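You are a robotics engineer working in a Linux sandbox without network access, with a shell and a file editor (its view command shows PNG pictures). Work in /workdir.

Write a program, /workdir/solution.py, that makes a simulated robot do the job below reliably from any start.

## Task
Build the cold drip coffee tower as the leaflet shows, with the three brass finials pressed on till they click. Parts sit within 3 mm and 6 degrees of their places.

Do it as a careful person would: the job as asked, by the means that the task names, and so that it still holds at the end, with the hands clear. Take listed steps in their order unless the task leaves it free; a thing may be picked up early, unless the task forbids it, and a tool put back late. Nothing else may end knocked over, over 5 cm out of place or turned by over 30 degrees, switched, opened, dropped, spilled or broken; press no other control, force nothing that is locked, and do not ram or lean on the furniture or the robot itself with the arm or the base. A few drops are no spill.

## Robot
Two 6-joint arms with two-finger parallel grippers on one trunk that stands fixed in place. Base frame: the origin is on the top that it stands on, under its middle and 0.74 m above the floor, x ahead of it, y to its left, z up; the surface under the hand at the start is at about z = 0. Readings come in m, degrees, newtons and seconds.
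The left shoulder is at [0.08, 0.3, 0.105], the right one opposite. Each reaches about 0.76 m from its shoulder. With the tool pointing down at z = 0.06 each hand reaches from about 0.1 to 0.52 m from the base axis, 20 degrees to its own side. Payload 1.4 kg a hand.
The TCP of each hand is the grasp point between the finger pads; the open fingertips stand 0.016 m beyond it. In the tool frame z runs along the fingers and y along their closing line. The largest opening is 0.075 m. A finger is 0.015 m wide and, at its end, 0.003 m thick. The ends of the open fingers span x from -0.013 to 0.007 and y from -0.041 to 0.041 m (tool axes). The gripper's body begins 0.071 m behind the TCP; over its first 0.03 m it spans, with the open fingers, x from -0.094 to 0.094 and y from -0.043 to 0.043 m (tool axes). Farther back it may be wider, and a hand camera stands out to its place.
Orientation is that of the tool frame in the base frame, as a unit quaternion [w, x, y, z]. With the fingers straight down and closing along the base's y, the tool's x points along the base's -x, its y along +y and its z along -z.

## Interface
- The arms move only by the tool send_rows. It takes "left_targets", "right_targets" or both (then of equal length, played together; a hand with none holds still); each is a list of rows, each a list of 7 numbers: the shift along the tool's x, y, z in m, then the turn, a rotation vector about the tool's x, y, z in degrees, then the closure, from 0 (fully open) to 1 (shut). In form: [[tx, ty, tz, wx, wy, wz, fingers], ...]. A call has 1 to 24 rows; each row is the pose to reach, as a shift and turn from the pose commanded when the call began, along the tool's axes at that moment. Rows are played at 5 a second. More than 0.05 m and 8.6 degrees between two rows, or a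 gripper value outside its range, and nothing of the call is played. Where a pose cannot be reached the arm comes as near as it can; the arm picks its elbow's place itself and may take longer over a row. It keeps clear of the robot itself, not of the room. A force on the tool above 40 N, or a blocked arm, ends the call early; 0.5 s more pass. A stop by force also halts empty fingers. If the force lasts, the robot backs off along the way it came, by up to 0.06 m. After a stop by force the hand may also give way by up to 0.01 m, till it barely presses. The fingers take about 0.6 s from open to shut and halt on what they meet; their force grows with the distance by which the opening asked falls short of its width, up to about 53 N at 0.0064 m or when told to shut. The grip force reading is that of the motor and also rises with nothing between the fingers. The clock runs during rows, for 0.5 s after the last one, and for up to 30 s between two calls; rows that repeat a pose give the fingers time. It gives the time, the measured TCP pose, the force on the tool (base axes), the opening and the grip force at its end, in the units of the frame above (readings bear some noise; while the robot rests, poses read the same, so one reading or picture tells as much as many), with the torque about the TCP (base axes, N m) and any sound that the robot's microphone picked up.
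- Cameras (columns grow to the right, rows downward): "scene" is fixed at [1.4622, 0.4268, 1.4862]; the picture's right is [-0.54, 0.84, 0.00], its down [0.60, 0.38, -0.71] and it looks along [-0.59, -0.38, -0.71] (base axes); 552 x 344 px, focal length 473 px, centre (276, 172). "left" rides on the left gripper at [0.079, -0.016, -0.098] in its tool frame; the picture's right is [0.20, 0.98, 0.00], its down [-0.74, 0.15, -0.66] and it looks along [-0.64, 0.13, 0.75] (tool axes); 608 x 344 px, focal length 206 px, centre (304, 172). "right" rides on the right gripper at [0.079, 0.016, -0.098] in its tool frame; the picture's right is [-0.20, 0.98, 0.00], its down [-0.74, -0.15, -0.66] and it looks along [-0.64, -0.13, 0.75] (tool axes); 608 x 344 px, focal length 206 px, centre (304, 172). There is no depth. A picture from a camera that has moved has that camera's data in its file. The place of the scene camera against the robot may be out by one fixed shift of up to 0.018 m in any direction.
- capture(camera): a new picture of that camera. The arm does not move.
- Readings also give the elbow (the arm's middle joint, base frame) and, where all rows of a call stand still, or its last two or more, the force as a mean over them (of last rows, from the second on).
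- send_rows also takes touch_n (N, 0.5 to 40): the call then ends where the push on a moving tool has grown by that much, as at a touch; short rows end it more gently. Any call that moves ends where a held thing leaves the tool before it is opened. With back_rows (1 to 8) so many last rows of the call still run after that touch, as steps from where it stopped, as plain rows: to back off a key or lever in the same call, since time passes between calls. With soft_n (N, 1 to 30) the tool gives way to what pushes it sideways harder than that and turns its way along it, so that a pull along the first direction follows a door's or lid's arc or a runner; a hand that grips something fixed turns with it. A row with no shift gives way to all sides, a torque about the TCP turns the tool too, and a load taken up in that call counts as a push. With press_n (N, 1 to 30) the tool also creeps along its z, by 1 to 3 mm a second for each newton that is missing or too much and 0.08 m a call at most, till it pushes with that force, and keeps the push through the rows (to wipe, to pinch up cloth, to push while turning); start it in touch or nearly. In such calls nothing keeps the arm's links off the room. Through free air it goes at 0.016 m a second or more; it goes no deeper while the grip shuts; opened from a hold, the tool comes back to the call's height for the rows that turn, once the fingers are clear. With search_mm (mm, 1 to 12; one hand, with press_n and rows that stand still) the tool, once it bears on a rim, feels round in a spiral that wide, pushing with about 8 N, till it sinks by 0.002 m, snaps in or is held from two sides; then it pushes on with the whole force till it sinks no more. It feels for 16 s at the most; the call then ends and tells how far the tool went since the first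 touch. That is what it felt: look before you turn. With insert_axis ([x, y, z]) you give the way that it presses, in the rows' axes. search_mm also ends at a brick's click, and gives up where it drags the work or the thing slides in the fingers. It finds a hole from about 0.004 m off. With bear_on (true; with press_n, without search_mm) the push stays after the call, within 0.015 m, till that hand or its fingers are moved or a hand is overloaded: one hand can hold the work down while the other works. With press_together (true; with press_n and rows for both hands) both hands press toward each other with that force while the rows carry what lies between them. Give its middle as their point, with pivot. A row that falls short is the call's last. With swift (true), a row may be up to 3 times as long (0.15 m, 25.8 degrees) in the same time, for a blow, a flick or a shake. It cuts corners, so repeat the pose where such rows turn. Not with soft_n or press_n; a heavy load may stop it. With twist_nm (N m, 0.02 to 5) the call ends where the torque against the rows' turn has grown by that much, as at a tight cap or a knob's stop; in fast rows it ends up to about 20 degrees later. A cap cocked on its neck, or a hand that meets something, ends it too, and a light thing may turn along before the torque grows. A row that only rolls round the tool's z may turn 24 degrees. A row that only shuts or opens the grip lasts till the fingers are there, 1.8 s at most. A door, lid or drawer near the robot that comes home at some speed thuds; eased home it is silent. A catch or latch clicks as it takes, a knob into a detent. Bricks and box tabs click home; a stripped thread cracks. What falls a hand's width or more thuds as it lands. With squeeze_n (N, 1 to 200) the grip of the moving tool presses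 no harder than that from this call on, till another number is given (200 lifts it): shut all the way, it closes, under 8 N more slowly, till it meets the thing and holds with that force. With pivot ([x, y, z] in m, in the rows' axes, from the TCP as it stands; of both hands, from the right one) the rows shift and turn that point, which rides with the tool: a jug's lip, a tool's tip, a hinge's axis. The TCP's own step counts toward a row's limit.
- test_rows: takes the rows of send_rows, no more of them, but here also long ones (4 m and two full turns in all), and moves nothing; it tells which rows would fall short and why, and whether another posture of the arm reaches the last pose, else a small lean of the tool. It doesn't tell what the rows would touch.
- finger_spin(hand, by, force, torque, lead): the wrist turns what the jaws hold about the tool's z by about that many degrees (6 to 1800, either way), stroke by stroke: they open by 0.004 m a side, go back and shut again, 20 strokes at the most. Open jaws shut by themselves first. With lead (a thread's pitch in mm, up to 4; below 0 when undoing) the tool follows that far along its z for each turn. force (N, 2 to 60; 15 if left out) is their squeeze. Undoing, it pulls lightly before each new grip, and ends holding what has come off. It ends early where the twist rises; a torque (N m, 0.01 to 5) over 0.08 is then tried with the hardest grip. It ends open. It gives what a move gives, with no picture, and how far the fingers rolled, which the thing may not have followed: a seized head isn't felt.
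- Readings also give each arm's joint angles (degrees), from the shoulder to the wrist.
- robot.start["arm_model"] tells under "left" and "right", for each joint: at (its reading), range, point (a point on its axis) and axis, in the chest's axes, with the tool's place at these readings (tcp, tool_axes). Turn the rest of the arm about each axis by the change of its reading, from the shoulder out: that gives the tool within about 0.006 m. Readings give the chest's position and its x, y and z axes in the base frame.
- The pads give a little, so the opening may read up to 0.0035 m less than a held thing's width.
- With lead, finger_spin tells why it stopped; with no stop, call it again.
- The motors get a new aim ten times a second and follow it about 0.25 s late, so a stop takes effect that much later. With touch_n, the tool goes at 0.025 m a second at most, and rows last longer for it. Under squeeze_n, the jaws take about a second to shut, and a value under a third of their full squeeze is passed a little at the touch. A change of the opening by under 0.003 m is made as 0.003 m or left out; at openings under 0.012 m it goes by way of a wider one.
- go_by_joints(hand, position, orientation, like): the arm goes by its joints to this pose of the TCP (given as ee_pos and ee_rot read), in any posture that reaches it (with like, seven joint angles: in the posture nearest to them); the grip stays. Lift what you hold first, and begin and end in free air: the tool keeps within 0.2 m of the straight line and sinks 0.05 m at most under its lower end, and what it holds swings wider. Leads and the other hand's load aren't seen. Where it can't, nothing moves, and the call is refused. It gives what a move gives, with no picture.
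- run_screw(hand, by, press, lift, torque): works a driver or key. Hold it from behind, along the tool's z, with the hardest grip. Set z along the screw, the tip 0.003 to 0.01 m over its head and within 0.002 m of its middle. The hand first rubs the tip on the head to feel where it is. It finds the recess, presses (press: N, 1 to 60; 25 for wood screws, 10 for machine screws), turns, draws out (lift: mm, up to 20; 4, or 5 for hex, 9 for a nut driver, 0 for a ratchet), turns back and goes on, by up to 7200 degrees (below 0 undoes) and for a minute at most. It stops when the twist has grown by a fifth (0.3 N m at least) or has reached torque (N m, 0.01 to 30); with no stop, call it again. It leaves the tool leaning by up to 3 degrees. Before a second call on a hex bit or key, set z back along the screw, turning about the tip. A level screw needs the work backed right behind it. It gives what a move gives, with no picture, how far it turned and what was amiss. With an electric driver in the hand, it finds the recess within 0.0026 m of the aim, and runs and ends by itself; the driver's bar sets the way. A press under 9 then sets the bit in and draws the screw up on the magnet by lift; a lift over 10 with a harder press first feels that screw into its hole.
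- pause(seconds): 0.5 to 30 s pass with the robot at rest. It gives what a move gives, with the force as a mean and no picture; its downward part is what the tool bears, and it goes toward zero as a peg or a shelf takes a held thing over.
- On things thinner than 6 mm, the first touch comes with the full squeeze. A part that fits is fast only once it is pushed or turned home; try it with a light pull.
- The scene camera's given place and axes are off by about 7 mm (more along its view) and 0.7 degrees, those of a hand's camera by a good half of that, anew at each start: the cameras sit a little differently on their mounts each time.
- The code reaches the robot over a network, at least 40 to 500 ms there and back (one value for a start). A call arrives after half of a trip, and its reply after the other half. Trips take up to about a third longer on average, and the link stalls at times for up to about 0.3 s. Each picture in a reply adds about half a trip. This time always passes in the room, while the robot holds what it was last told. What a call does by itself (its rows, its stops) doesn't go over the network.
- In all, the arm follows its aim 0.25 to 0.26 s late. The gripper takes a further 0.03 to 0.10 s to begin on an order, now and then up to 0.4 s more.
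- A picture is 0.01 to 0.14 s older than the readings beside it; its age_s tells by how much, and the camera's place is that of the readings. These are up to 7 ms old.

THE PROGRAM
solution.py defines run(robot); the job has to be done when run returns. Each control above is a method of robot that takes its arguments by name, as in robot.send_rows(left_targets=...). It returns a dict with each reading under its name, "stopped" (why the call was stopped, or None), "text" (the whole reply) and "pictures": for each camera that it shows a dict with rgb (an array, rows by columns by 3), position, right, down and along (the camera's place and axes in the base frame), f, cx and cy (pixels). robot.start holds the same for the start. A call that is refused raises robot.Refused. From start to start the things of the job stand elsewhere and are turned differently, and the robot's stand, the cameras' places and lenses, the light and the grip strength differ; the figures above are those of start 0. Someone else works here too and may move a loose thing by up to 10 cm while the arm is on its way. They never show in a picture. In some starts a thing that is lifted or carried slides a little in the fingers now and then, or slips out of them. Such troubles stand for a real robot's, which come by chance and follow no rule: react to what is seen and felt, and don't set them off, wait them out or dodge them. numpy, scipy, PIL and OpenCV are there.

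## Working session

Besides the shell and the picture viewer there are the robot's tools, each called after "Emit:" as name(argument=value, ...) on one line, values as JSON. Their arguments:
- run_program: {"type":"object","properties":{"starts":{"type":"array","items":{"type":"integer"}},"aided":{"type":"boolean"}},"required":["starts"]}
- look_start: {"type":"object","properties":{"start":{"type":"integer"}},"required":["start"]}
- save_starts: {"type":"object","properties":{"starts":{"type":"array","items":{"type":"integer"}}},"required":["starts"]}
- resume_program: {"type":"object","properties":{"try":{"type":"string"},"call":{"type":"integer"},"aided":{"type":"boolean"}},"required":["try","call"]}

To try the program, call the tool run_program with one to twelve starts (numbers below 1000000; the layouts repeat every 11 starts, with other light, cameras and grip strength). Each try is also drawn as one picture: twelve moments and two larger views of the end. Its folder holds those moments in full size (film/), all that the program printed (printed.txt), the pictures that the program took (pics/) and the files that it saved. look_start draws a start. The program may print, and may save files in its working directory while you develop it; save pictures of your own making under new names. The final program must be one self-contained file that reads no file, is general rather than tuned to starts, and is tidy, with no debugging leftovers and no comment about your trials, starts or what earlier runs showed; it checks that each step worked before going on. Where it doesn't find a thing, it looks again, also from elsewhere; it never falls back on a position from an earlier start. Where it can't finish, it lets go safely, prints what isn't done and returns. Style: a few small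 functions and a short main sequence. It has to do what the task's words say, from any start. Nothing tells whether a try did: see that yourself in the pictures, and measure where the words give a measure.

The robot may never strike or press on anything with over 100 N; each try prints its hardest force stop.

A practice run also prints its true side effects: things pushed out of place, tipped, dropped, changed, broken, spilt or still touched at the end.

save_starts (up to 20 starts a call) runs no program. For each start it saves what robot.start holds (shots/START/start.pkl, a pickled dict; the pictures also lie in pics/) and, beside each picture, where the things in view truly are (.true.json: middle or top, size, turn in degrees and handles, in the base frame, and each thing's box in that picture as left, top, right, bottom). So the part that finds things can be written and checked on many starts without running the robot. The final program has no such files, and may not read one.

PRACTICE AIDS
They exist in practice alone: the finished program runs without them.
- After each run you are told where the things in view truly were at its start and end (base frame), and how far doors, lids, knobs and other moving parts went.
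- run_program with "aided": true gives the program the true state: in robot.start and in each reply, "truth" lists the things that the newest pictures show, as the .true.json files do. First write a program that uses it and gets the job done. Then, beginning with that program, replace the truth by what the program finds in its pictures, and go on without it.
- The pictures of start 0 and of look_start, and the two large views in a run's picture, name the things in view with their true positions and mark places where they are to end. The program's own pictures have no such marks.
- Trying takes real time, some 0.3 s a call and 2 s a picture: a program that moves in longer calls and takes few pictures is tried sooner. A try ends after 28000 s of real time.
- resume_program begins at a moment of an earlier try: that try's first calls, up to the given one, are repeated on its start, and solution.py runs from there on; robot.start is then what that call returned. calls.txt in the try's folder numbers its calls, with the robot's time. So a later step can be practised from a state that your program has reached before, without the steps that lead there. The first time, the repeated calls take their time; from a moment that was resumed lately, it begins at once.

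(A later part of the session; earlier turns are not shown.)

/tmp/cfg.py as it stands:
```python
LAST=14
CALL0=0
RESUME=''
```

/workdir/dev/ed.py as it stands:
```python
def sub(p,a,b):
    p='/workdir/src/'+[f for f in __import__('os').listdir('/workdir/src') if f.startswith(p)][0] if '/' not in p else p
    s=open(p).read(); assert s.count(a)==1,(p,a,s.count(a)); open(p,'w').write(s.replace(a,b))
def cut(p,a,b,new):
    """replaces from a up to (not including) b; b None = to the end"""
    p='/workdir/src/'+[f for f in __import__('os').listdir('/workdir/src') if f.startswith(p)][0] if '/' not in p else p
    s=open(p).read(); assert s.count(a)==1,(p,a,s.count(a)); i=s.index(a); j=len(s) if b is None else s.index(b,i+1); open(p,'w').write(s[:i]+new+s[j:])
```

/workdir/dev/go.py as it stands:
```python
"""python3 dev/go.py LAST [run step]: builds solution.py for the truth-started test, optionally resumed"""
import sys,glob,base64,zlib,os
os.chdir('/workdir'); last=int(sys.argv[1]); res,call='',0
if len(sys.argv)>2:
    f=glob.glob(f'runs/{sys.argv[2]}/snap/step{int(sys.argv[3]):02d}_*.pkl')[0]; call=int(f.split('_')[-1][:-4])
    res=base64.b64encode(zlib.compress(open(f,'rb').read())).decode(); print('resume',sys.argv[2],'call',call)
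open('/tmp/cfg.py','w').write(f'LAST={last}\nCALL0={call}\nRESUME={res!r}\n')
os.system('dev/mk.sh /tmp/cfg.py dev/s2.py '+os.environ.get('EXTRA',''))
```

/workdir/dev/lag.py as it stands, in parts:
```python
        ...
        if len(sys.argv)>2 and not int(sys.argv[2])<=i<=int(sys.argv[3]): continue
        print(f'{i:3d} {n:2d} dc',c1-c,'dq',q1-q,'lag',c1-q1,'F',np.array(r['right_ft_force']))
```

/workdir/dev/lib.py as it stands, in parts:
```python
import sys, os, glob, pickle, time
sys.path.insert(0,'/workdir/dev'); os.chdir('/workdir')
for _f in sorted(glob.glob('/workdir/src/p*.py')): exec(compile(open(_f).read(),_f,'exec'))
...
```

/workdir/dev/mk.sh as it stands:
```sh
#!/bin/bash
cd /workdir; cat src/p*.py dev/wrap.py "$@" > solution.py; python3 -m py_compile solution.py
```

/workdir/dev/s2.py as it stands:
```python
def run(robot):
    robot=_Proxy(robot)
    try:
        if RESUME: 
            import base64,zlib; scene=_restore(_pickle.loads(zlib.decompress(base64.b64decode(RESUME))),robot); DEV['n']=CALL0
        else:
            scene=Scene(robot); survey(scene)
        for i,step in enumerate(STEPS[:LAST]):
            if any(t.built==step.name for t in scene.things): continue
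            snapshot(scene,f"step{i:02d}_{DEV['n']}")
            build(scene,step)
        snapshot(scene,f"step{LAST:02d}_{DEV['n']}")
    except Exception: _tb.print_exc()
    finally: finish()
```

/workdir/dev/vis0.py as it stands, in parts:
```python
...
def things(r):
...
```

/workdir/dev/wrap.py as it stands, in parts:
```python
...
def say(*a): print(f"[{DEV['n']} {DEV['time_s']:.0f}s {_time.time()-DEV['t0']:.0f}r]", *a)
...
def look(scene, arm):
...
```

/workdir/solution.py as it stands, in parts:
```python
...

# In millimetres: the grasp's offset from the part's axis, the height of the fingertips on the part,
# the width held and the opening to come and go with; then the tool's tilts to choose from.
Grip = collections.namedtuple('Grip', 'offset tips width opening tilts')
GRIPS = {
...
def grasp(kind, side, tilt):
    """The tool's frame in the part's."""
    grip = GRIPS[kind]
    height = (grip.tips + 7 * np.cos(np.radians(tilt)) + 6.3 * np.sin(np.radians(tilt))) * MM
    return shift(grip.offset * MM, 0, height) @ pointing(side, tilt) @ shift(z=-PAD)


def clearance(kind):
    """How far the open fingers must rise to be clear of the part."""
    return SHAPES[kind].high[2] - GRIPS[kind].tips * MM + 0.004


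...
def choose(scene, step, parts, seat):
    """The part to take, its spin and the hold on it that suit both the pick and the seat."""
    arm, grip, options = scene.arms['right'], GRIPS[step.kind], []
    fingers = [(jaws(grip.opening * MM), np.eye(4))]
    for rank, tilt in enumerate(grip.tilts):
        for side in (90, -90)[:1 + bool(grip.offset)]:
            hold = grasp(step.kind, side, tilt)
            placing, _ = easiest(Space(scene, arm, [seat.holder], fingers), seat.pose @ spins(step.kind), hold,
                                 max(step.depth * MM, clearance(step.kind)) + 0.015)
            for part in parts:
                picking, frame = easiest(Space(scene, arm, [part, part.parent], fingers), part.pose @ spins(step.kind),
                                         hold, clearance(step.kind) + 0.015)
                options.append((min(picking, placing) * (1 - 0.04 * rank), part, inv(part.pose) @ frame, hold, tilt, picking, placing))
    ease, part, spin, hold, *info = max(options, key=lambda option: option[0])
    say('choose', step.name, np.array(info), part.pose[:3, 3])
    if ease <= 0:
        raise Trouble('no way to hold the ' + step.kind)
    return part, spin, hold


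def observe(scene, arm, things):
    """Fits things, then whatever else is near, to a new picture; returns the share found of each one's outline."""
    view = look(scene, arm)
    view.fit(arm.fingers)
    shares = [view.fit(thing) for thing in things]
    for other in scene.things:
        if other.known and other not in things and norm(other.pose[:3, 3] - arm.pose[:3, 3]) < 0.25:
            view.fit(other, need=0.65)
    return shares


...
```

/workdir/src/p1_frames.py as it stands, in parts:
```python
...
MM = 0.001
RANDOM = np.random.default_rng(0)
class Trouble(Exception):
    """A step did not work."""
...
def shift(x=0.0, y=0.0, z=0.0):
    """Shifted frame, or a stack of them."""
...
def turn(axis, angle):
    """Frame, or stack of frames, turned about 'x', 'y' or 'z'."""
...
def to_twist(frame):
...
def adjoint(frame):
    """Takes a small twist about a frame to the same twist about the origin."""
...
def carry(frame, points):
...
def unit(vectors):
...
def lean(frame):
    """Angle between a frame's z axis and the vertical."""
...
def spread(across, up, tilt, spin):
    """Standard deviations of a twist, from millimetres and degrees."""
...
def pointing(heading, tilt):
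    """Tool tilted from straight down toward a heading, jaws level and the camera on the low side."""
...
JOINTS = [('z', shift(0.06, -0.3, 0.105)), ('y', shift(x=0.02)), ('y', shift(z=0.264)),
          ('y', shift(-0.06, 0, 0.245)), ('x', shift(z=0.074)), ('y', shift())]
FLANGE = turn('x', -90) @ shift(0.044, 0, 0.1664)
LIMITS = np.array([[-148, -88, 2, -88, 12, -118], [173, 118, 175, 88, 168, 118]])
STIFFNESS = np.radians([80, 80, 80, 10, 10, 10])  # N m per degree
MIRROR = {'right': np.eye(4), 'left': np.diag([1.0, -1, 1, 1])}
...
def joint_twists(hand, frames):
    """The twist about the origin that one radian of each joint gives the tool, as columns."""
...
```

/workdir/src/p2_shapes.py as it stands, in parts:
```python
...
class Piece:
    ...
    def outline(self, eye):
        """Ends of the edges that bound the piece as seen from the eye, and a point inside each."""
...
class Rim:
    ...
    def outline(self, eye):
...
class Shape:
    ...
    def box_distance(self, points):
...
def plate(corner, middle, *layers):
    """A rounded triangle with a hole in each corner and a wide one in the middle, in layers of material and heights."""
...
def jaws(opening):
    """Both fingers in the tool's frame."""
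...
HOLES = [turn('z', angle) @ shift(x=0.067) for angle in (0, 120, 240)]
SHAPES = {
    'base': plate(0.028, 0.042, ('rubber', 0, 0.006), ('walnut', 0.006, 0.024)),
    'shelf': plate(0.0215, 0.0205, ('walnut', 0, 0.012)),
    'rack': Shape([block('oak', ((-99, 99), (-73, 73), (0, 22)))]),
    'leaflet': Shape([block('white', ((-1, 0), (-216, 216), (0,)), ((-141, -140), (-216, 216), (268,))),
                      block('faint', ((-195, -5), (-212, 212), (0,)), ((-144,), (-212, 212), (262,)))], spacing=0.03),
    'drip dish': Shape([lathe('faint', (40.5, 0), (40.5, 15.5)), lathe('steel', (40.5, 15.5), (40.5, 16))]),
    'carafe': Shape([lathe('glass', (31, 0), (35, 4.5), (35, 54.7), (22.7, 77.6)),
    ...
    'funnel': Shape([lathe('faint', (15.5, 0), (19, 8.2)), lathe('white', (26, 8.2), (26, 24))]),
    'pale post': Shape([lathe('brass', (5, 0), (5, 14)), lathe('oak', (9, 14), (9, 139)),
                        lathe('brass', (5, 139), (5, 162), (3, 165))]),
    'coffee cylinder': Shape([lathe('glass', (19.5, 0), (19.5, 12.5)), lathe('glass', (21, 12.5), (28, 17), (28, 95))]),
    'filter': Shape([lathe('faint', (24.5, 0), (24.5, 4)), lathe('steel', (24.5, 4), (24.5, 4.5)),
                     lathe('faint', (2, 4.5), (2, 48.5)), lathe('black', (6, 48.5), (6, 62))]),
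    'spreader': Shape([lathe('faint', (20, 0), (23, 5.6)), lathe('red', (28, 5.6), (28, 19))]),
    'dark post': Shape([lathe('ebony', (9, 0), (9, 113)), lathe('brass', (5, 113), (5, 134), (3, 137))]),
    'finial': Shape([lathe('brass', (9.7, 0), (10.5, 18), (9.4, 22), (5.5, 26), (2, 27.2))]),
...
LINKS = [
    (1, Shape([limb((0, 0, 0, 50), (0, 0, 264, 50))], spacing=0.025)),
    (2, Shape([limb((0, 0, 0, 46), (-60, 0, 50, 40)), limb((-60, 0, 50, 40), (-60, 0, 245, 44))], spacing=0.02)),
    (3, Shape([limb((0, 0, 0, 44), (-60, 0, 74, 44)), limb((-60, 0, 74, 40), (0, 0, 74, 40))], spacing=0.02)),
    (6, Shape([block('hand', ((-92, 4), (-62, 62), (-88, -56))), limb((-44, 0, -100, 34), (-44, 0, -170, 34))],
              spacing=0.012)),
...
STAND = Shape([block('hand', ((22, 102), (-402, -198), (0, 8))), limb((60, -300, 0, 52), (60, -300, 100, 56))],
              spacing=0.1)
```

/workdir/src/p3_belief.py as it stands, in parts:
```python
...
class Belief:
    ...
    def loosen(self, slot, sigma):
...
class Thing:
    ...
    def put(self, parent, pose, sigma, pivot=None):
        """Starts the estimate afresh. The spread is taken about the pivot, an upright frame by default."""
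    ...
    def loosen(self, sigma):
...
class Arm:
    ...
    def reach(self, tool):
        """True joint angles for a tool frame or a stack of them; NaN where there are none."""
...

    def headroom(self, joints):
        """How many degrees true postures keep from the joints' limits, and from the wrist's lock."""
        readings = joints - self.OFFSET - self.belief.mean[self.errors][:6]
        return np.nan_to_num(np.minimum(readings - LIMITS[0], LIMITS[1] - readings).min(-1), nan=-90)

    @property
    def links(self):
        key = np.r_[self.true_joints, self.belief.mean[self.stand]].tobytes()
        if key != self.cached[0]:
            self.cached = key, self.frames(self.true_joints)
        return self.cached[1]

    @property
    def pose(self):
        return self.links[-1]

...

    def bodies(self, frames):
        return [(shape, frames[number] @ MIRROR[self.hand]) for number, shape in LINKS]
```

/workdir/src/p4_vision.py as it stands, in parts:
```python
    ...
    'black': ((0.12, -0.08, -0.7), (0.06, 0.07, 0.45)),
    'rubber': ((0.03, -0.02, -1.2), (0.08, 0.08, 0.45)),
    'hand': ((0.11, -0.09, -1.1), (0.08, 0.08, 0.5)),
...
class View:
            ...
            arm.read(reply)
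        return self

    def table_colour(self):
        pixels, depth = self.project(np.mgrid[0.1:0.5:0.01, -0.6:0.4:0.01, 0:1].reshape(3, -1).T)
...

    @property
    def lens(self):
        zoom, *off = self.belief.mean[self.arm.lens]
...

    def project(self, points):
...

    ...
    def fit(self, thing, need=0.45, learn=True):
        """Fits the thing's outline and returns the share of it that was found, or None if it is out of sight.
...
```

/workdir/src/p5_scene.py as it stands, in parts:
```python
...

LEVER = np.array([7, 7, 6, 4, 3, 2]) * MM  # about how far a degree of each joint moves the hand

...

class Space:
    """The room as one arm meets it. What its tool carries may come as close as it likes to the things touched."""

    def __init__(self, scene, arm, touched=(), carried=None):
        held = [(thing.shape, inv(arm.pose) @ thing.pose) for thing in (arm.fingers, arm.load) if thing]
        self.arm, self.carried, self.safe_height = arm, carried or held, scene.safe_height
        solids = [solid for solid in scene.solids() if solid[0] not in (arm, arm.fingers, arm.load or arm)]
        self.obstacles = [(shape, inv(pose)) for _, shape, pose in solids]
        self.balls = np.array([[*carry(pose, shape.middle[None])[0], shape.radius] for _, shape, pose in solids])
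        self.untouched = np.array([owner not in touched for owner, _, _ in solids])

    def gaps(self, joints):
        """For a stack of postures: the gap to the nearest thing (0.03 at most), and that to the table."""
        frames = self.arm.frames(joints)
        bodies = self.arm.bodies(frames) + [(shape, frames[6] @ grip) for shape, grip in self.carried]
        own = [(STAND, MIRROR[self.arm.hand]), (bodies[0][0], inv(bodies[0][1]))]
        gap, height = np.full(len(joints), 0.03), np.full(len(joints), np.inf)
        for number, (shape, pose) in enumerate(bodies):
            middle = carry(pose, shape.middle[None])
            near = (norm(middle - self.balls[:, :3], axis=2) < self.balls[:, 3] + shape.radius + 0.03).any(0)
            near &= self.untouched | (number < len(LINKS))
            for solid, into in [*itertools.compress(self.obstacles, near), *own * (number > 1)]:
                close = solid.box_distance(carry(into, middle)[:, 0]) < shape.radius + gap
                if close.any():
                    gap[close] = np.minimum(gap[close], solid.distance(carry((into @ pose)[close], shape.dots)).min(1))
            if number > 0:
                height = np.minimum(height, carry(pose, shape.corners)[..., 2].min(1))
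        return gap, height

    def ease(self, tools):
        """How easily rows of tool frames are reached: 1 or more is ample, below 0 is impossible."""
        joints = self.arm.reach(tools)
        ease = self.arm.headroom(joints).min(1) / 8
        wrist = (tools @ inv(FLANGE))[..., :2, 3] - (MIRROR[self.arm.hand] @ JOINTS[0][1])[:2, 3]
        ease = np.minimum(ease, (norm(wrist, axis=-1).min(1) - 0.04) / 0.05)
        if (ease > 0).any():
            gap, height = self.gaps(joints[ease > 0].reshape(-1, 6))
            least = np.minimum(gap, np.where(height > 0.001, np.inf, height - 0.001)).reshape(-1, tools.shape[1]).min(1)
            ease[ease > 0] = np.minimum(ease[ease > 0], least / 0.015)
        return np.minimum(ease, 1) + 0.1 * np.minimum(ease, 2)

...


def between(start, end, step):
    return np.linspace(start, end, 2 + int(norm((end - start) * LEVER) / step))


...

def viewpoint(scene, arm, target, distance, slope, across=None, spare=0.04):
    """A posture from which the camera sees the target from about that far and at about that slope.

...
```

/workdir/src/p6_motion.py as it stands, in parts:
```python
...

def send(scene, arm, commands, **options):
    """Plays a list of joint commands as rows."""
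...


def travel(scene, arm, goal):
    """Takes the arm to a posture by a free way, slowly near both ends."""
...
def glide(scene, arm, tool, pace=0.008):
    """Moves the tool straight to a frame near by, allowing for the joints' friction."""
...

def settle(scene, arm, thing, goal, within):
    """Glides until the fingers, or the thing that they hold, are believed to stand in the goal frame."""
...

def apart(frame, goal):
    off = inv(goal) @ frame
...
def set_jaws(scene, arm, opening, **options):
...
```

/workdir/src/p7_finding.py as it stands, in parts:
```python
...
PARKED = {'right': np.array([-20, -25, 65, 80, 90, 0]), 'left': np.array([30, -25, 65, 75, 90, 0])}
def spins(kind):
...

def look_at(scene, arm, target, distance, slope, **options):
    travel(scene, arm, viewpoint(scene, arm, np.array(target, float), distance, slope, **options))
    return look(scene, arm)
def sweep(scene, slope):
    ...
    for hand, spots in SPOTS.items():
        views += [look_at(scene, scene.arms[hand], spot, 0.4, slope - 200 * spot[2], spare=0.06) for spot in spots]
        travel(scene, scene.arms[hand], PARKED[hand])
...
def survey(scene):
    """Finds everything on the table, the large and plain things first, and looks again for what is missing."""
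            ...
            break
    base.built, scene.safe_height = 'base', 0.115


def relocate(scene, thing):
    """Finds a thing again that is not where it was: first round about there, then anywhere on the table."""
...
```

View /workdir/v/a.png

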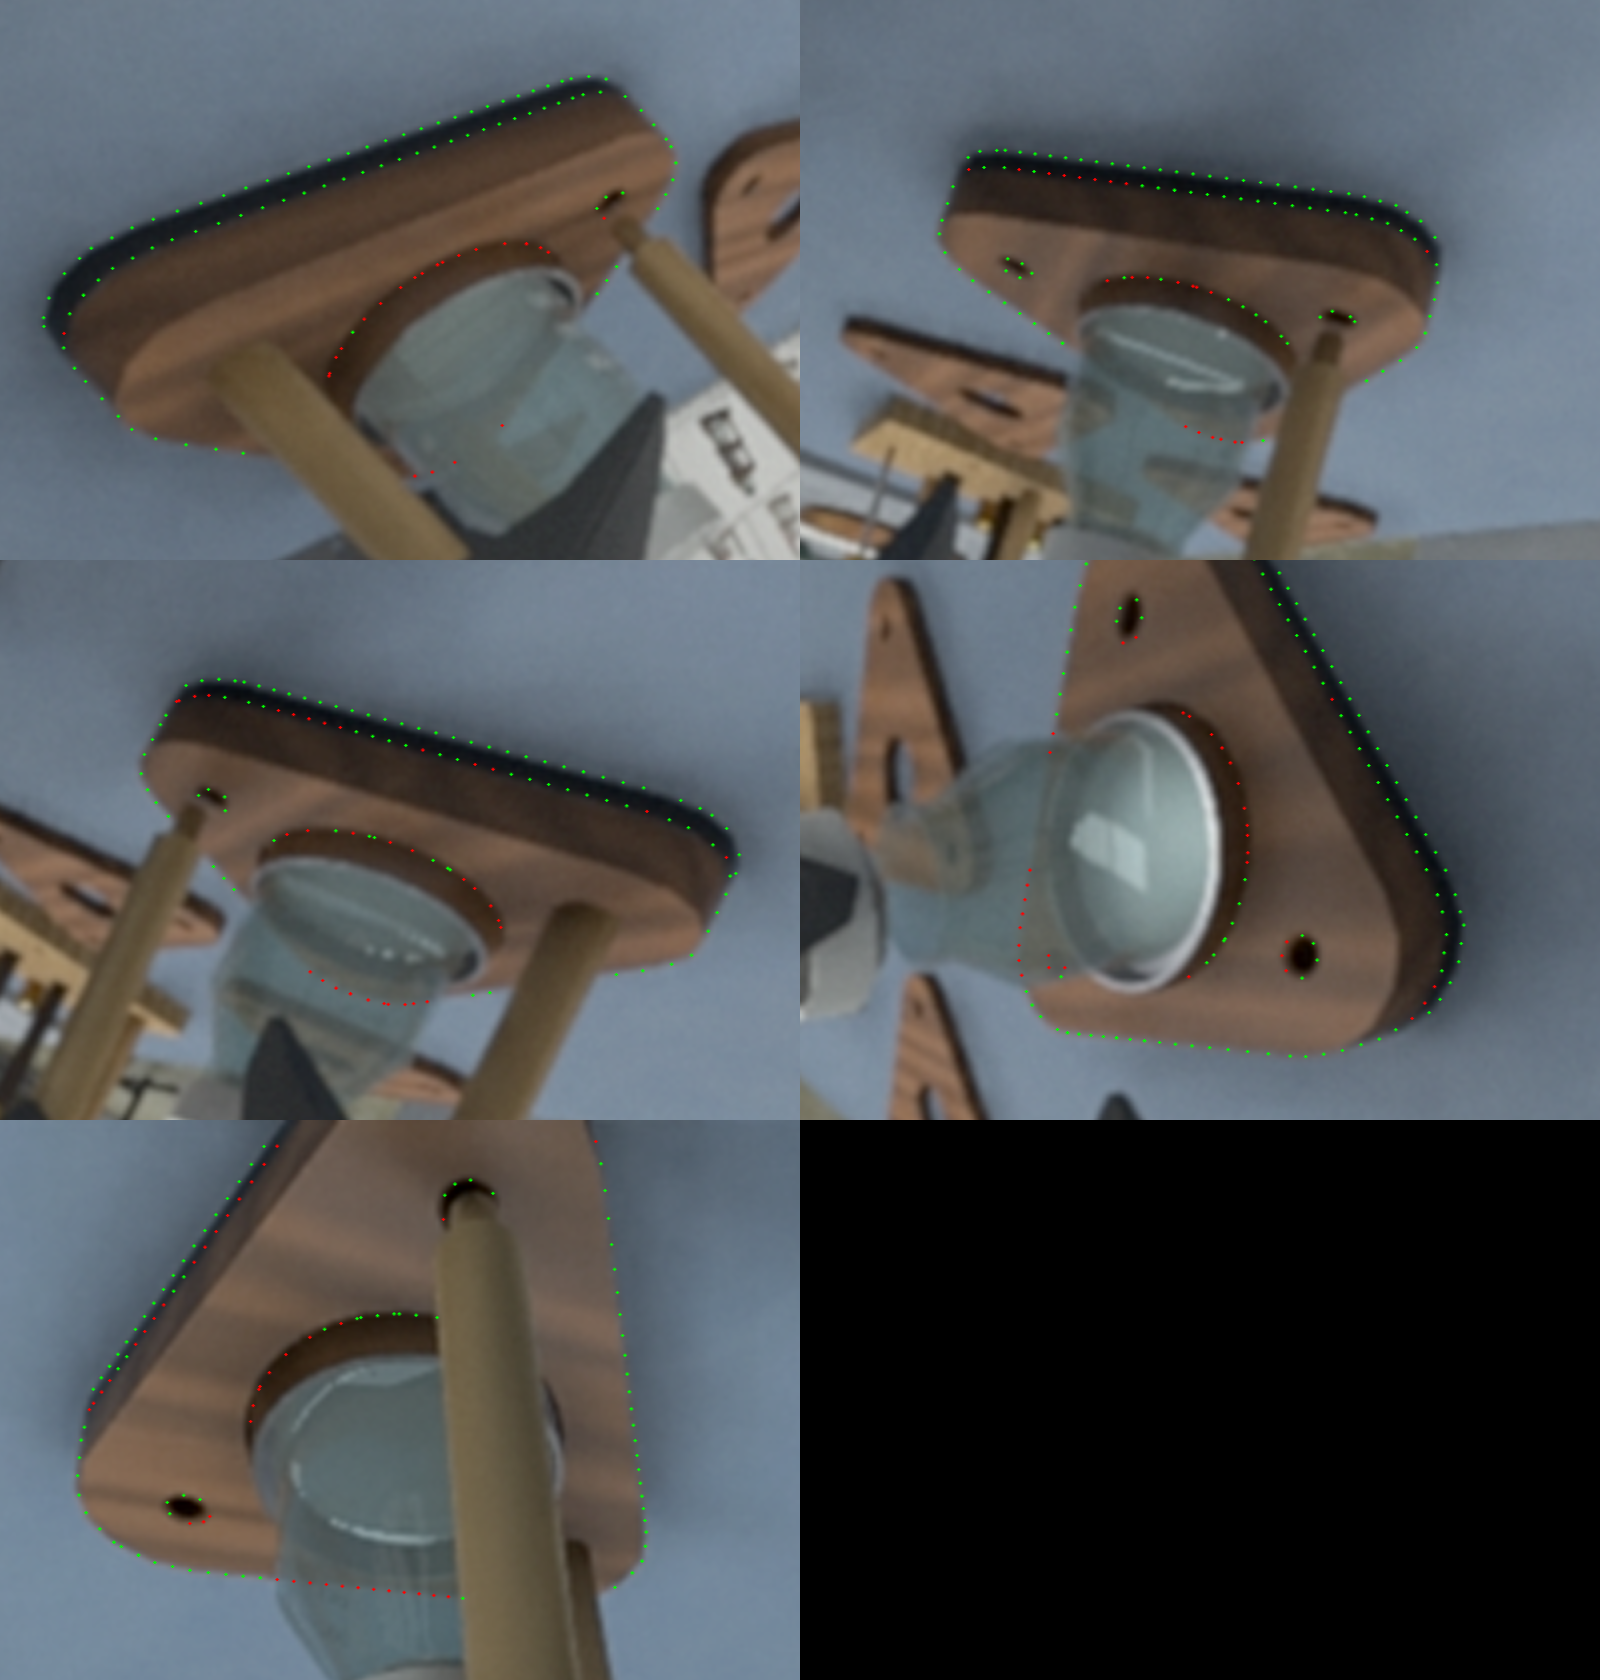

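```bash
cd /workdir; export OMP_NUM_THREADS=1; cp -r src /tmp/src_bak1; cat > /tmp/e.py <<'EOF'
import sys; sys.path.insert(0,'/workdir/dev')
from ed import *
sub('p2',"plate(0.028,","plate(0.0277,")
sub('p4',"'rubber': ((0.03, -0.02, -1.2), (0.08, 0.08, 0.45))","'rubber': ((0.04, 0.02, -1.4), (0.08, 0.08, 0.45))")
cut('p3','    def headroom','    @property\n    def links','''    def headroom(self, joints):
        """How many degrees true postures keep from the joints' limits, and from the wrist's lock."""
        readings = joints - self.true_joints + self.joints
        return np.nan_to_num(np.minimum(readings - LIMITS[0], LIMITS[1] - readings).min(-1), nan=-90)

    def relieved(self, tools, pivots):
        """Tool frames, tipped up about pivot frames as far as the limit of the wrist's pitch demands."""
        for _ in range(5):
            joints = np.nan_to_num(self.reach(tools))
            excess = np.maximum((joints - self.true_joints + self.joints)[..., 3] + 2.5 - LIMITS[1, 3], 0)
            about = shift(*np.moveaxis(pivots[..., :3, 3], -1, 0)) @ turn('z', joints[..., 0] * MIRROR[self.hand][1, 1])
            tools = about @ turn('y', -0.55 * excess) @ inv(about) @ tools
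        return tools

''')
sub('p3',"""    def bodies(self, frames):
        return [(shape, frames[number] @ MIRROR[self.hand]) for number, shape in LINKS]""","""    def bodies(self, frames):
        return [(shape, frames[number] @ MIRROR[self.hand]) for number, shape in LINKS]

    def camera_at(self, tools):
        return tools @ inv(self.pose) @ self.camera.pose""")
cut('p5','class Space:','def between','''class Space:
    """The room as one arm meets it. What its tool carries may come as close as it likes to the things touched."""

    def __init__(self, scene, arm, touched=(), carried=None, expected=()):
        held = [(thing.shape, inv(arm.pose) @ thing.pose) for thing in (arm.fingers, arm.load) if thing]
        self.arm, self.carried, self.safe_height = arm, carried or held, scene.safe_height
        solids = [solid for solid in scene.solids() if solid[0] not in (arm, arm.fingers, arm.load or arm)]
        solids += [(None, shape, pose) for shape, pose in expected]
        self.owners = [owner for owner, _, _ in solids]
        self.obstacles = [(shape, inv(pose), KEEP_OUT * (owner not in scene.things)) for owner, shape, pose in solids]
        self.balls = np.array([[*carry(pose, shape.middle[None])[0], shape.radius + KEEP_OUT] for _, shape, pose in solids])
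        self.untouched = np.array([owner not in touched for owner in self.owners])

    def gaps(self, joints):
        """For a stack of postures: the gap to the nearest thing (0.03 at most), and that to the table."""
        frames = self.arm.frames(joints)
        bodies = self.arm.bodies(frames) + [(shape, frames[6] @ grip) for shape, grip in self.carried]
        own = [(STAND, MIRROR[self.arm.hand], 0), (bodies[0][0], inv(bodies[0][1]), 0)]
        gap, height = np.full(len(joints), 0.03), np.full(len(joints), np.inf)
        for number, (shape, pose) in enumerate(bodies):
            middle = carry(pose, shape.middle[None])
            near = (norm(middle - self.balls[:, :3], axis=2) < self.balls[:, 3] + shape.radius + 0.03).any(0)
            near &= self.untouched | (number < len(LINKS))
            for solid, into, margin in [*itertools.compress(self.obstacles, near), *own * (number > 1)]:
                close = solid.box_distance(carry(into, middle)[:, 0]) < shape.radius + gap + margin
                if close.any():
                    distance = solid.distance(carry((into @ pose)[close], shape.dots)).min(1)
                    gap[close] = np.minimum(gap[close], distance - margin)
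            if number > 0:
                height = np.minimum(height, carry(pose, shape.corners)[..., 2].min(1))
        return gap, height

    def ease(self, tools):
        """How easily rows of tool frames are reached: 1 or more is ample, below 0 is impossible."""
        joints = self.arm.reach(tools)
        ease = self.arm.headroom(joints).min(1) / 3
        wrist = (tools @ inv(FLANGE))[..., :2, 3] - (MIRROR[self.arm.hand] @ JOINTS[0][1])[:2, 3]
        ease = np.minimum(ease, (norm(wrist, axis=-1).min(1) - 0.02) / 0.06)
        if (ease > 0).any():
            gap, height = self.gaps(joints[ease > 0].reshape(-1, 6))
            least = np.minimum(gap, np.where(height > 0.001, np.inf, height - 0.001)).reshape(-1, tools.shape[1]).min(1)
            ease[ease > 0] = np.minimum(ease[ease > 0], least / 0.015)
        return np.minimum(ease, 1) + 0.1 * np.minimum(ease, 2)

    def open_view(self, eye, target, spare, unless=()):
        """Whether nothing but the things named stands between the eye and what lies within spare of the target."""
        line = np.linspace(eye, target + unit(eye - target) * spare, 40)
        near = (norm(line[:, None] - self.balls[:, :3], axis=2) < self.balls[:, 3]).any(0)
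        near &= [owner not in unless for owner in self.owners]
        return all(solid.distance(carry(into, line)).min() > 0.004
                   for solid, into, _ in itertools.compress(self.obstacles, near))


def off_centre(cameras, target):
    """How far a point lies from the part of the picture that the fingers leave free; 1 is that part's border."""
    right, down, ahead = np.einsum('ni,nij->jn', unit(target - cameras[:, :3, 3]), cameras[:, :3, :3])
    return np.hypot(right / 0.75, (down + 0.33) / 0.28) + 9 * (ahead < 0)


''')
sub('p5',"LEVER = np.array","KEEP_OUT = 0.032  # the arms refuse to come closer than this to the robot's other parts\nLEVER = np.array")
cut('p5','def viewpoint',None,'''def viewpoint(space, target, distance, slope, across=None, spare=0.05, unless=()):
    """A posture from which the camera sees the target from about that far and at about that slope.

    The line of sight is square to the direction across, if one is given.
    """
    low, high = np.array([[-120, -70, 25, -70, 28, -105], [115, 70, 155, 84, 152, 105]])
    arm, joints, best = space.arm, RANDOM.uniform(low, high, (20000, 6)), None
    for scatter in (15, 10, 6, 3):
        tools = arm.frames(joints)[6]
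        cameras = arm.camera_at(tools)
        sight, astray = target - cameras[:, :3, 3], off_centre(cameras, target)
        sunk = space.safe_height + 0.03 - np.minimum(tools[:, 2, 3], cameras[:, 2, 3])
        cost = (2 * abs(np.log(norm(sight, axis=1) / distance)) + astray ** 2 + 30 * np.maximum(sunk, 0)
                + abs(np.degrees(np.arcsin(-unit(sight)[:, 2])) - slope) / 25
                + 0.6 * norm((joints - arm.true_joints) * LEVER, axis=1))
        if across is not None:
            cost += 1.5 * (unit(sight[:, :2]) @ unit(across[:2])) ** 2
        order = np.argsort(cost)[:200]
        gap, height = space.gaps(joints[order])
        order = order[gap >= 0.025]
        seeing = (index for index in order[(height[gap >= 0.025] > space.safe_height) & (astray[order] < 0.9)]
                  if space.open_view(cameras[index, :3, 3], target, spare, unless))
        seeing = list(itertools.islice(seeing, 12))
        best = joints[seeing[0]] if seeing else best
        seeds = joints[seeing if len(seeing) == 12 or not len(order) else np.r_[seeing, order].astype(int)]
        seeds = seeds if len(seeds) else joints
        joints = np.clip(np.r_[seeds[:12], RANDOM.choice(seeds, 4000) + RANDOM.normal(0, scatter, (4000, 6))], low, high)
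    if best is None:
        raise Trouble('no place to look from')
    return best


''')
sub('p7',"""def look_at(scene, arm, target, distance, slope, **options):
    travel(scene, arm, viewpoint(scene, arm, np.array(target, float), distance, slope, **options))""","""def look_at(scene, arm, target, distance, slope):
    travel(scene, arm, viewpoint(Space(scene, arm), np.array(target, float), distance, slope))""")
sub('p7',"slope - 200 * spot[2], spare=0.06)","slope - 200 * spot[2])")
cut('p6','def settle','def apart','''def settle(scene, arm, thing, goal, within, pace=0.008):
    """Glides until the fingers, or the thing that they hold, are believed to stand in the goal frame."""
    for _ in range(3):
        hold = inv(thing.pose) @ arm.pose
        tool = arm.relieved(goal @ hold, goal)
        if apart(thing.pose, tool @ inv(hold)) < within:
            break
        glide(scene, arm, tool, pace)


def push(scene, arm, point, force):
    """Sets the command so far beyond the readings that the soft joints press on a point with this force."""
    torques = np.r_[force, np.cross(point, force)] @ joint_twists(arm.hand, arm.links)
    command = np.clip(arm.joints + torques / STIFFNESS, LIMITS[0] + 0.1, LIMITS[1] - 0.1)
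    return send(scene, arm, np.linspace(arm.command, command, 3 + int(abs(command - arm.command).max() / 2))[1:])


''')
EOF
python3 /tmp/e.py
cat > src/p8_skills.py <<'EOF'
# ---------------------------------------------------------------- picking

# In millimetres: the grasp's offset from the part's axis, the height of the fingertips on the part,
# the width held and the opening to come and go with; then the tool's tilts to choose from.
Grip = collections.namedtuple('Grip', 'offset tips width opening tilts')
GRIPS = {
    'base': Grip(-52, 17, 19, 36, (0, 10, 20)),
    'drip dish': Grip(40, 6.5, 1.5, 22, (10, 20, 0)),
    'carafe': Grip(0, 77, 46, 70, (20, 30, 10)),
    'funnel': Grip(0, 10, 52, 75, (20, 10, 30, 0)),
    'pale post': Grip(0, 100, 18, 38, (25, 32, 40, 50)),
    'shelf': Grip(-37.2, 2, 35.5, 49, (25, 30, 35, 40, 43)),
    'coffee cylinder': Grip(0, 70, 56, 75, (35, 45, 55)),
    'filter': Grip(0, 50, 12, 24, (36, 40, 44)),
    'spreader': Grip(0, 7, 56, 75, (35, 40, 45)),
    'dark post': Grip(0, 70, 18, 38, (35, 42, 50, 60)),
    'finial': Grip(0, 3, 20, 38, (55, 52, 48)),
    'globe': Grip(0, 83, 48, 72, (58, 54, 64)),
    'lid': Grip(0, 7, 54, 75, (52, 50, 47)),
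    'needle': Grip(0, 106, 20, 38, (80, 85, 76)),
}
PAD = 0.009  # from the TCP to the middle of the pads
LIFT = 0.015  # how far the hand and its load keep over a part as they come and go


def grasp(kind, side, tilt):
    """The tool's frame in the part's."""
    grip = GRIPS[kind]
    height = (grip.tips + 7 * np.cos(np.radians(tilt)) + 6.3 * np.sin(np.radians(tilt))) * MM
    return shift(grip.offset * MM, 0, height) @ pointing(side, tilt) @ shift(z=-PAD)


def clearance(kind):
    """How far the open fingers must rise to be clear of the part."""
    return SHAPES[kind].high[2] - GRIPS[kind].tips * MM + 0.004


def easiest(space, kind, pose, hold, depth, mouth=None):
    """The spin of a pose in which a part is best reached with this hold, there and straight above, and how easily.

    Up to the depth the tool should keep its tilt, and its camera should see the mouth, if there is one.
    """
    frames = pose @ spins(kind)
    upright = shift(z=np.array([0, depth + 0.004, max(depth, clearance(kind)) + LIFT])) @ frames[:, None] @ hold
    tools = space.arm.relieved(upright, upright)
    tipped = np.degrees(norm((tools - upright)[:, 1, :3, 2], axis=1))
    strain = np.nan_to_num(norm((space.arm.reach(tools[:, 0])[:, 4:] - [90, 0]) / 90, axis=1))
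    ease = np.minimum(space.ease(tools), 1.2 - tipped / 6) * (1 - 0.1 * strain)
    if mouth is not None:
        cameras = space.arm.camera_at(tools[:, 1])
        for number in np.flatnonzero(ease > 0):
            seen = (off_centre(cameras[number, None], mouth)[0] < 1.1
                    and space.open_view(cameras[number, :3, 3], mouth, 0.01, space.touched))
            ease[number] *= 1 if seen else 0.7
    return ease.max(), spins(kind)[ease.argmax()]


def choose(scene, kind, parts, seat):
    """The part to take, its spin and the hold on it that suit both the pick and the seat."""
    arm, grip, options = scene.arms['right'], GRIPS[kind], []
    fingers = [(jaws(grip.opening * MM), np.eye(4))]
    for (rank, tilt), side in itertools.product(enumerate(grip.tilts), (90, -90)[:1 + bool(grip.offset)]):
        hold = grasp(kind, side, tilt)
        placing, _ = easiest(Space(scene, arm, [seat.holder], fingers), kind, seat.pose, hold, seat.depth, seat.mouth)
        for part in parts:
            picking, spin = easiest(Space(scene, arm, [part, part.parent], fingers), kind, part.pose, hold, 0.01)
            options.append((min(1.5 * picking, placing) * (1 - 0.04 * rank) + 0.05 * picking, part, spin, hold, tilt, picking, placing))
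    ease, part, spin, hold, *info = max(options, key=lambda option: option[0])
    say('choose', kind, np.array(info), part.pose[:3, 3])
    if ease <= 0:
        raise Trouble('no way to hold the ' + kind)
    part.rest = part.rest @ spin
    return part, hold


def observe(scene, arm, things):
    """Fits things, then whatever else is near, to a new picture; returns the share found of each one's outline."""
    view = look(scene, arm)
    view.fit(arm.fingers)
    shares = [view.fit(thing) for thing in things]
    for other in scene.things:
        if other.known and other not in things and norm(other.pose[:3, 3] - things[0].pose[:3, 3]) < 0.22:
            view.fit(other, need=0.65)
    return np.array(shares, float)


def take_hold(scene, part, hold):
    """Brings the open fingers down round a part, checking on the way that it is there, and shuts them."""
    arm, grip, top = scene.arms['right'], GRIPS[part.kind], clearance(part.kind)
    above = shift(z=top + LIFT) @ part.pose @ hold
    set_jaws(scene, arm, grip.opening * MM)
    travel(scene, arm, arm.reach(arm.relieved(above, above)))
    for height in (top / 2 + 0.003, 0):
        part.loosen(spread(1.5, 0, 0, 0))
        share, = observe(scene, arm, [part])
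        say('pick', round(share, 2), (to_twist(inv(part.pose) @ arm.pose @ inv(hold)) * 1000).round(1))
        if not share > 0.45:
            settle(scene, arm, arm.fingers, above, 0.004)
            raise Missing(part)
        settle(scene, arm, arm.fingers, shift(z=height) @ part.pose @ hold, 0.0012 + height / 4)
    set_jaws(scene, arm, 0)
    say('closed', arm.opening, (to_twist(inv(part.pose) @ arm.pose @ inv(hold)) * 1000).round(1))
    if abs(arm.opening - grip.width * MM) > min(0.005, grip.width * MM * 0.3 + 0.0025) or arm.opening < 0.0008:
        let_go(scene, part)
        raise Missing(part)


def let_go(scene, part):
    """Opens the fingers and lifts them clear of the part."""
    arm = scene.arms['right']
    arm.load = None
    set_jaws(scene, arm, GRIPS[part.kind].opening * MM)
    settle(scene, arm, arm.fingers, shift(z=clearance(part.kind) + LIFT) @ arm.pose, 0.004, 0.006)


def pick(scene, part, hold):
    arm = scene.arms['right']
    take_hold(scene, part, hold)
    arm.load, arm.width = part, arm.opening
    rise = 0.02 if part.parent is scene.belief else 0.02 + max(part.parent.shape.high[2] - part.pose[2, 3], 0)
    part.put(arm.fingers, arm.pose @ inv(hold), spread(1.5, 1.5, 1.5, 1.5), shift(*(arm.pose @ [0, 0, PAD, 1])[:3]))
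    glide(scene, arm, shift(z=rise) @ arm.pose, 0.004)
    say('lifted', arm.opening, observe(scene, arm, [part]).round(2), (scene.belief.mean[part.slot] * 1000).round(1))


# ---------------------------------------------------------------- placing

PECKS = [0, 0, *(0.0016 * np.exp(2j * np.pi * np.arange(5) / 5)), *(0.003 * np.exp(2j * np.pi * np.arange(0.5, 6) / 6))]


def misfit(part, seat):
    """The part's foot in the seat's frame, and how far it leans."""
    local = inv(seat.pose) @ part.pose
    return local[:3, 3], lean(local)


def watch(scene, part, seat, spin, across):
    """Brings the left camera to where it sees the seat's mouth and is out of the right arm's way."""
    arm, watcher, expected = scene.arms['right'], scene.arms['left'], []
    for height in (0, clearance(part.kind) + LIFT):
        tool = shift(z=height) @ seat.pose @ spin @ inv(part.pose) @ arm.pose
        frames = arm.frames(arm.reach(arm.relieved(tool, tool)))
        expected += arm.bodies(frames)[1:] + [(jaws(GRIPS[part.kind].opening * MM), frames[6])]
    space = Space(scene, watcher, expected=expected)
    travel(scene, watcher, viewpoint(space, seat.mouth, 0.19, 28, across, part.shape.high[0] + 0.01, [part, seat.holder]))


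def inspect(scene, part, seat, tag=''):
    """Looks at a part and its holder with both hands' cameras; returns the best share found of each one's outline."""
    right, left = scene.arms['right'], scene.arms['left']
    shares = [observe(scene, right, [seat.holder, part]), observe(scene, left, [seat.holder, part, right.fingers])[:2]]
    foot, tilt = misfit(part, seat)
    rel = adjoint(inv(shift(*seat.mouth))) @ (part.jacobian - seat.holder.jacobian)
    say(tag, np.ravel(shares).round(2), (foot * 1000).round(1), round(tilt, 1), 'sd', (1000 * np.sqrt(np.diag(rel @ scene.belief.cov @ rel.T))[:3]).round(1), 'lag', (right.command - right.joints).round(1))
    return np.fmax(*shares)


def insert(scene, part, seat, spin):
    """Lines the part up over its seat and lowers it; where it lands on the rim, tries again a little to one side."""
    arm = scene.arms['right']
    for attempt, peck in enumerate(PECKS):
        aim = shift(peck.real, peck.imag) @ spin
        if attempt == 1:
            settle(scene, arm, part, seat.pose @ shift(z=seat.depth + 0.008) @ aim, 0.003)
            watch(scene, part, seat, spin, turn('z', 60)[:3, :3] @ (seat.mouth - scene.arms['left'].camera.pose[:3, 3]) * -1)
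        for _ in range(3):
            settle(scene, arm, part, seat.pose @ shift(z=seat.depth + 0.004) @ aim, 0.0008)
            inspect(scene, part, seat, 'near')
            if norm(misfit(part, seat)[0][:2] - aim[:2, 3]) < 0.0009:
                break
        goal = seat.pose @ shift(z=-0.002) @ aim
        glide(scene, arm, arm.relieved(goal @ inv(part.pose) @ arm.pose, goal), 0.003)
        part.loosen(spread(0.5, 0.5, 0.5, 0.5))
        inspect(scene, part, seat, 'down')
        if misfit(part, seat)[0][2] < max(0.003, min(seat.depth / 2, 0.006)):
            return
        glide(scene, arm, shift(z=0.004) @ arm.pose)
        glide(scene, arm, arm.relieved(shift(z=seat.depth) @ arm.pose, part.pose)) if False else None
    raise Trouble(f'the {part.kind} does not go in')


def press_home(scene, part):
    """Presses straight down, harder and harder, until the part clicks."""
    arm, clicked = scene.arms['right'], False
    for force in range(3, 37, 3):
        reply = push(scene, arm, part.pose[:3, 3], [0, 0, -force])
        say('press', force, reply['right_ft_force'], (part.pose[:3, 3] * 1000).round(1), arm.command.round(1), (arm.command - arm.joints).round(1))
        clicked = 'click' in reply['text']
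        if clicked:
            break
    for force in range(force - 6, -6, -6):
        push(scene, arm, part.pose[:3, 3], [0, 0, -max(force, 0)])
    return clicked


def place(scene, part, seat):
    arm, grip = scene.arms['right'], GRIPS[part.kind]
    hold, fingers = inv(part.pose) @ arm.pose, [(jaws(grip.opening * MM), np.eye(4))]
    ease, spin = easiest(Space(scene, arm, [seat.holder], fingers), part.kind, seat.pose, hold, seat.depth, seat.mouth)
    if ease <= 0:
        raise Trouble(f'the {part.kind} is held so that it cannot be put in')
    above = seat.pose @ shift(z=seat.depth + LIFT) @ spin
    travel(scene, arm, arm.reach(arm.relieved(above @ hold, above)))
    watch(scene, part, seat, spin, seat.mouth - arm.camera.pose[:3, 3])
    part.loosen(spread(1.5, 1.5, 1.5, 1.5))
    inspect(scene, part, seat, 'hover')
    insert(scene, part, seat, spin)
    if part.kind == 'finial':
        say('clicked', press_home(scene, part))
        inspect(scene, part, seat, 'pressed')
    part.put(seat.holder, seat.pose @ shift(z=-seat.drop), spread(1, 2, 1, 1))
    let_go(scene, part)
    if not inspect(scene, part, seat, 'after')[1] > 0.3:
        raise Trouble(f'the {part.kind} is not in its place')


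EOF
cat > src/p9_main.py <<'EOF'
# ---------------------------------------------------------------- the job

# What goes on what; in millimetres, the height of its foot over that of its holder as it is let go,
# how deep it has engaged by then, and how far it then drops.
Step = collections.namedtuple('Step', 'name kind on hole height depth drop', defaults=[0])
STEPS = [
    Step('drip dish', 'drip dish', 'base', None, 19, 5),
    Step('carafe', 'carafe', 'drip dish', None, 3, 13),
    Step('funnel', 'funnel', 'carafe', None, 80, 8),
    *[Step(f'pale post {hole + 1}', 'pale post', 'base', hole, 10, 14) for hole in range(3)],
    Step('lower shelf', 'shelf', 'base', None, 149, 26),
    Step('coffee cylinder', 'coffee cylinder', 'lower shelf', None, 0, 12),
    Step('filter', 'filter', 'coffee cylinder', None, 24, 71, 7),
    Step('spreader', 'spreader', 'coffee cylinder', None, 89, 6),
    *[Step(f'dark post {hole + 1}', 'dark post', 'lower shelf', hole, 12, 14) for hole in range(3)],
    Step('upper shelf', 'shelf', 'lower shelf', None, 125, 24),
    *[Step(f'finial {hole + 1}', 'finial', 'upper shelf', hole, 12, 12) for hole in range(3)],
    Step('globe', 'globe', 'upper shelf', None, 0, 12),
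    Step('lid', 'lid', 'globe', None, 92, 6),
    Step('needle', 'needle', 'lid', None, -89, 106),
]


class Seat:
    """The place where a part belongs, riding on its holder."""

    def __init__(self, holder, step):
        self.holder, self.depth, self.drop = holder, step.depth * MM, step.drop * MM
        self.offset = shift(z=step.height * MM) @ (np.eye(4) if step.hole is None else HOLES[step.hole])

    @property
    def pose(self):
        return self.holder.pose @ self.offset

    @property
    def mouth(self):
        return (self.pose @ shift(z=self.depth))[:3, 3]


def make_room(scene):
    """Numbers the base's holes so that the one next to the right shoulder comes last."""
    base = next(thing for thing in scene.things if thing.kind == 'base')
    base.rest = base.rest @ min(spins('base'), key=lambda spin: norm((base.pose @ spin @ HOLES[2])[:2, 3] - JOINTS[0][1][:2, 3]))


def build(scene, step):
    seat = Seat(next(thing for thing in scene.things if thing.built == step.on), step)
    for _ in range(3):
        travel(scene, scene.arms['left'], PARKED['left'])
        part, hold = choose(scene, step.kind, [thing for thing in scene.things if thing.kind == step.kind and not thing.built], seat)
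        try:
            pick(scene, part, hold)
        except Missing as missing:
            relocate(scene, part if part.parent is scene.belief else part.parent)
            continue
        place(scene, part, seat)
        part.built = step.name
        return
    raise Trouble(f'the {step.kind} cannot be picked up')
EOF
cat > /tmp/e.py <<'EOF'
import sys; sys.path.insert(0,'/workdir/dev')
from ed import *
sub('p6','''def send(''','''class Missing(Trouble):
    """A thing is not where it was believed to be."""


def send(''')
sub('p5',"self.owners = [owner for owner, _, _ in solids]","self.owners, self.touched = [owner for owner, _, _ in solids], touched")
sub('p8',"""        glide(scene, arm, shift(z=0.004) @ arm.pose)
        glide(scene, arm, arm.relieved(shift(z=seat.depth) @ arm.pose, part.pose)) if False else None
""","""        push(scene, arm, part.pose[:3, 3], np.zeros(3))
        settle(scene, arm, part, shift(z=0.005) @ part.pose, 0.002)
""")
sub('p8',"""        if attempt == 1:
            settle(scene, arm, part, seat.pose @ shift(z=seat.depth + 0.008) @ aim, 0.003)
            watch(scene, part, seat, spin, turn('z', 60)[:3, :3] @ (seat.mouth - scene.arms['left'].camera.pose[:3, 3]) * -1)
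""","""        if attempt == 1:
            watch(scene, part, seat, spin, seat.mouth - scene.arms['left'].camera.pose[:3, 3])
""")
sub('p7',"    base.built, scene.safe_height = 'base', 0.115","    base.built, scene.safe_height = 'base', 0.115\n    set_jaws(scene, scene.arms['left'], 0.012)")
sub('/workdir/dev/s2.py',"survey(scene)","survey(scene); make_room(scene)")
EOF
python3 /tmp/e.py; python3 dev/go.py 20
```

```text
(no output)
```

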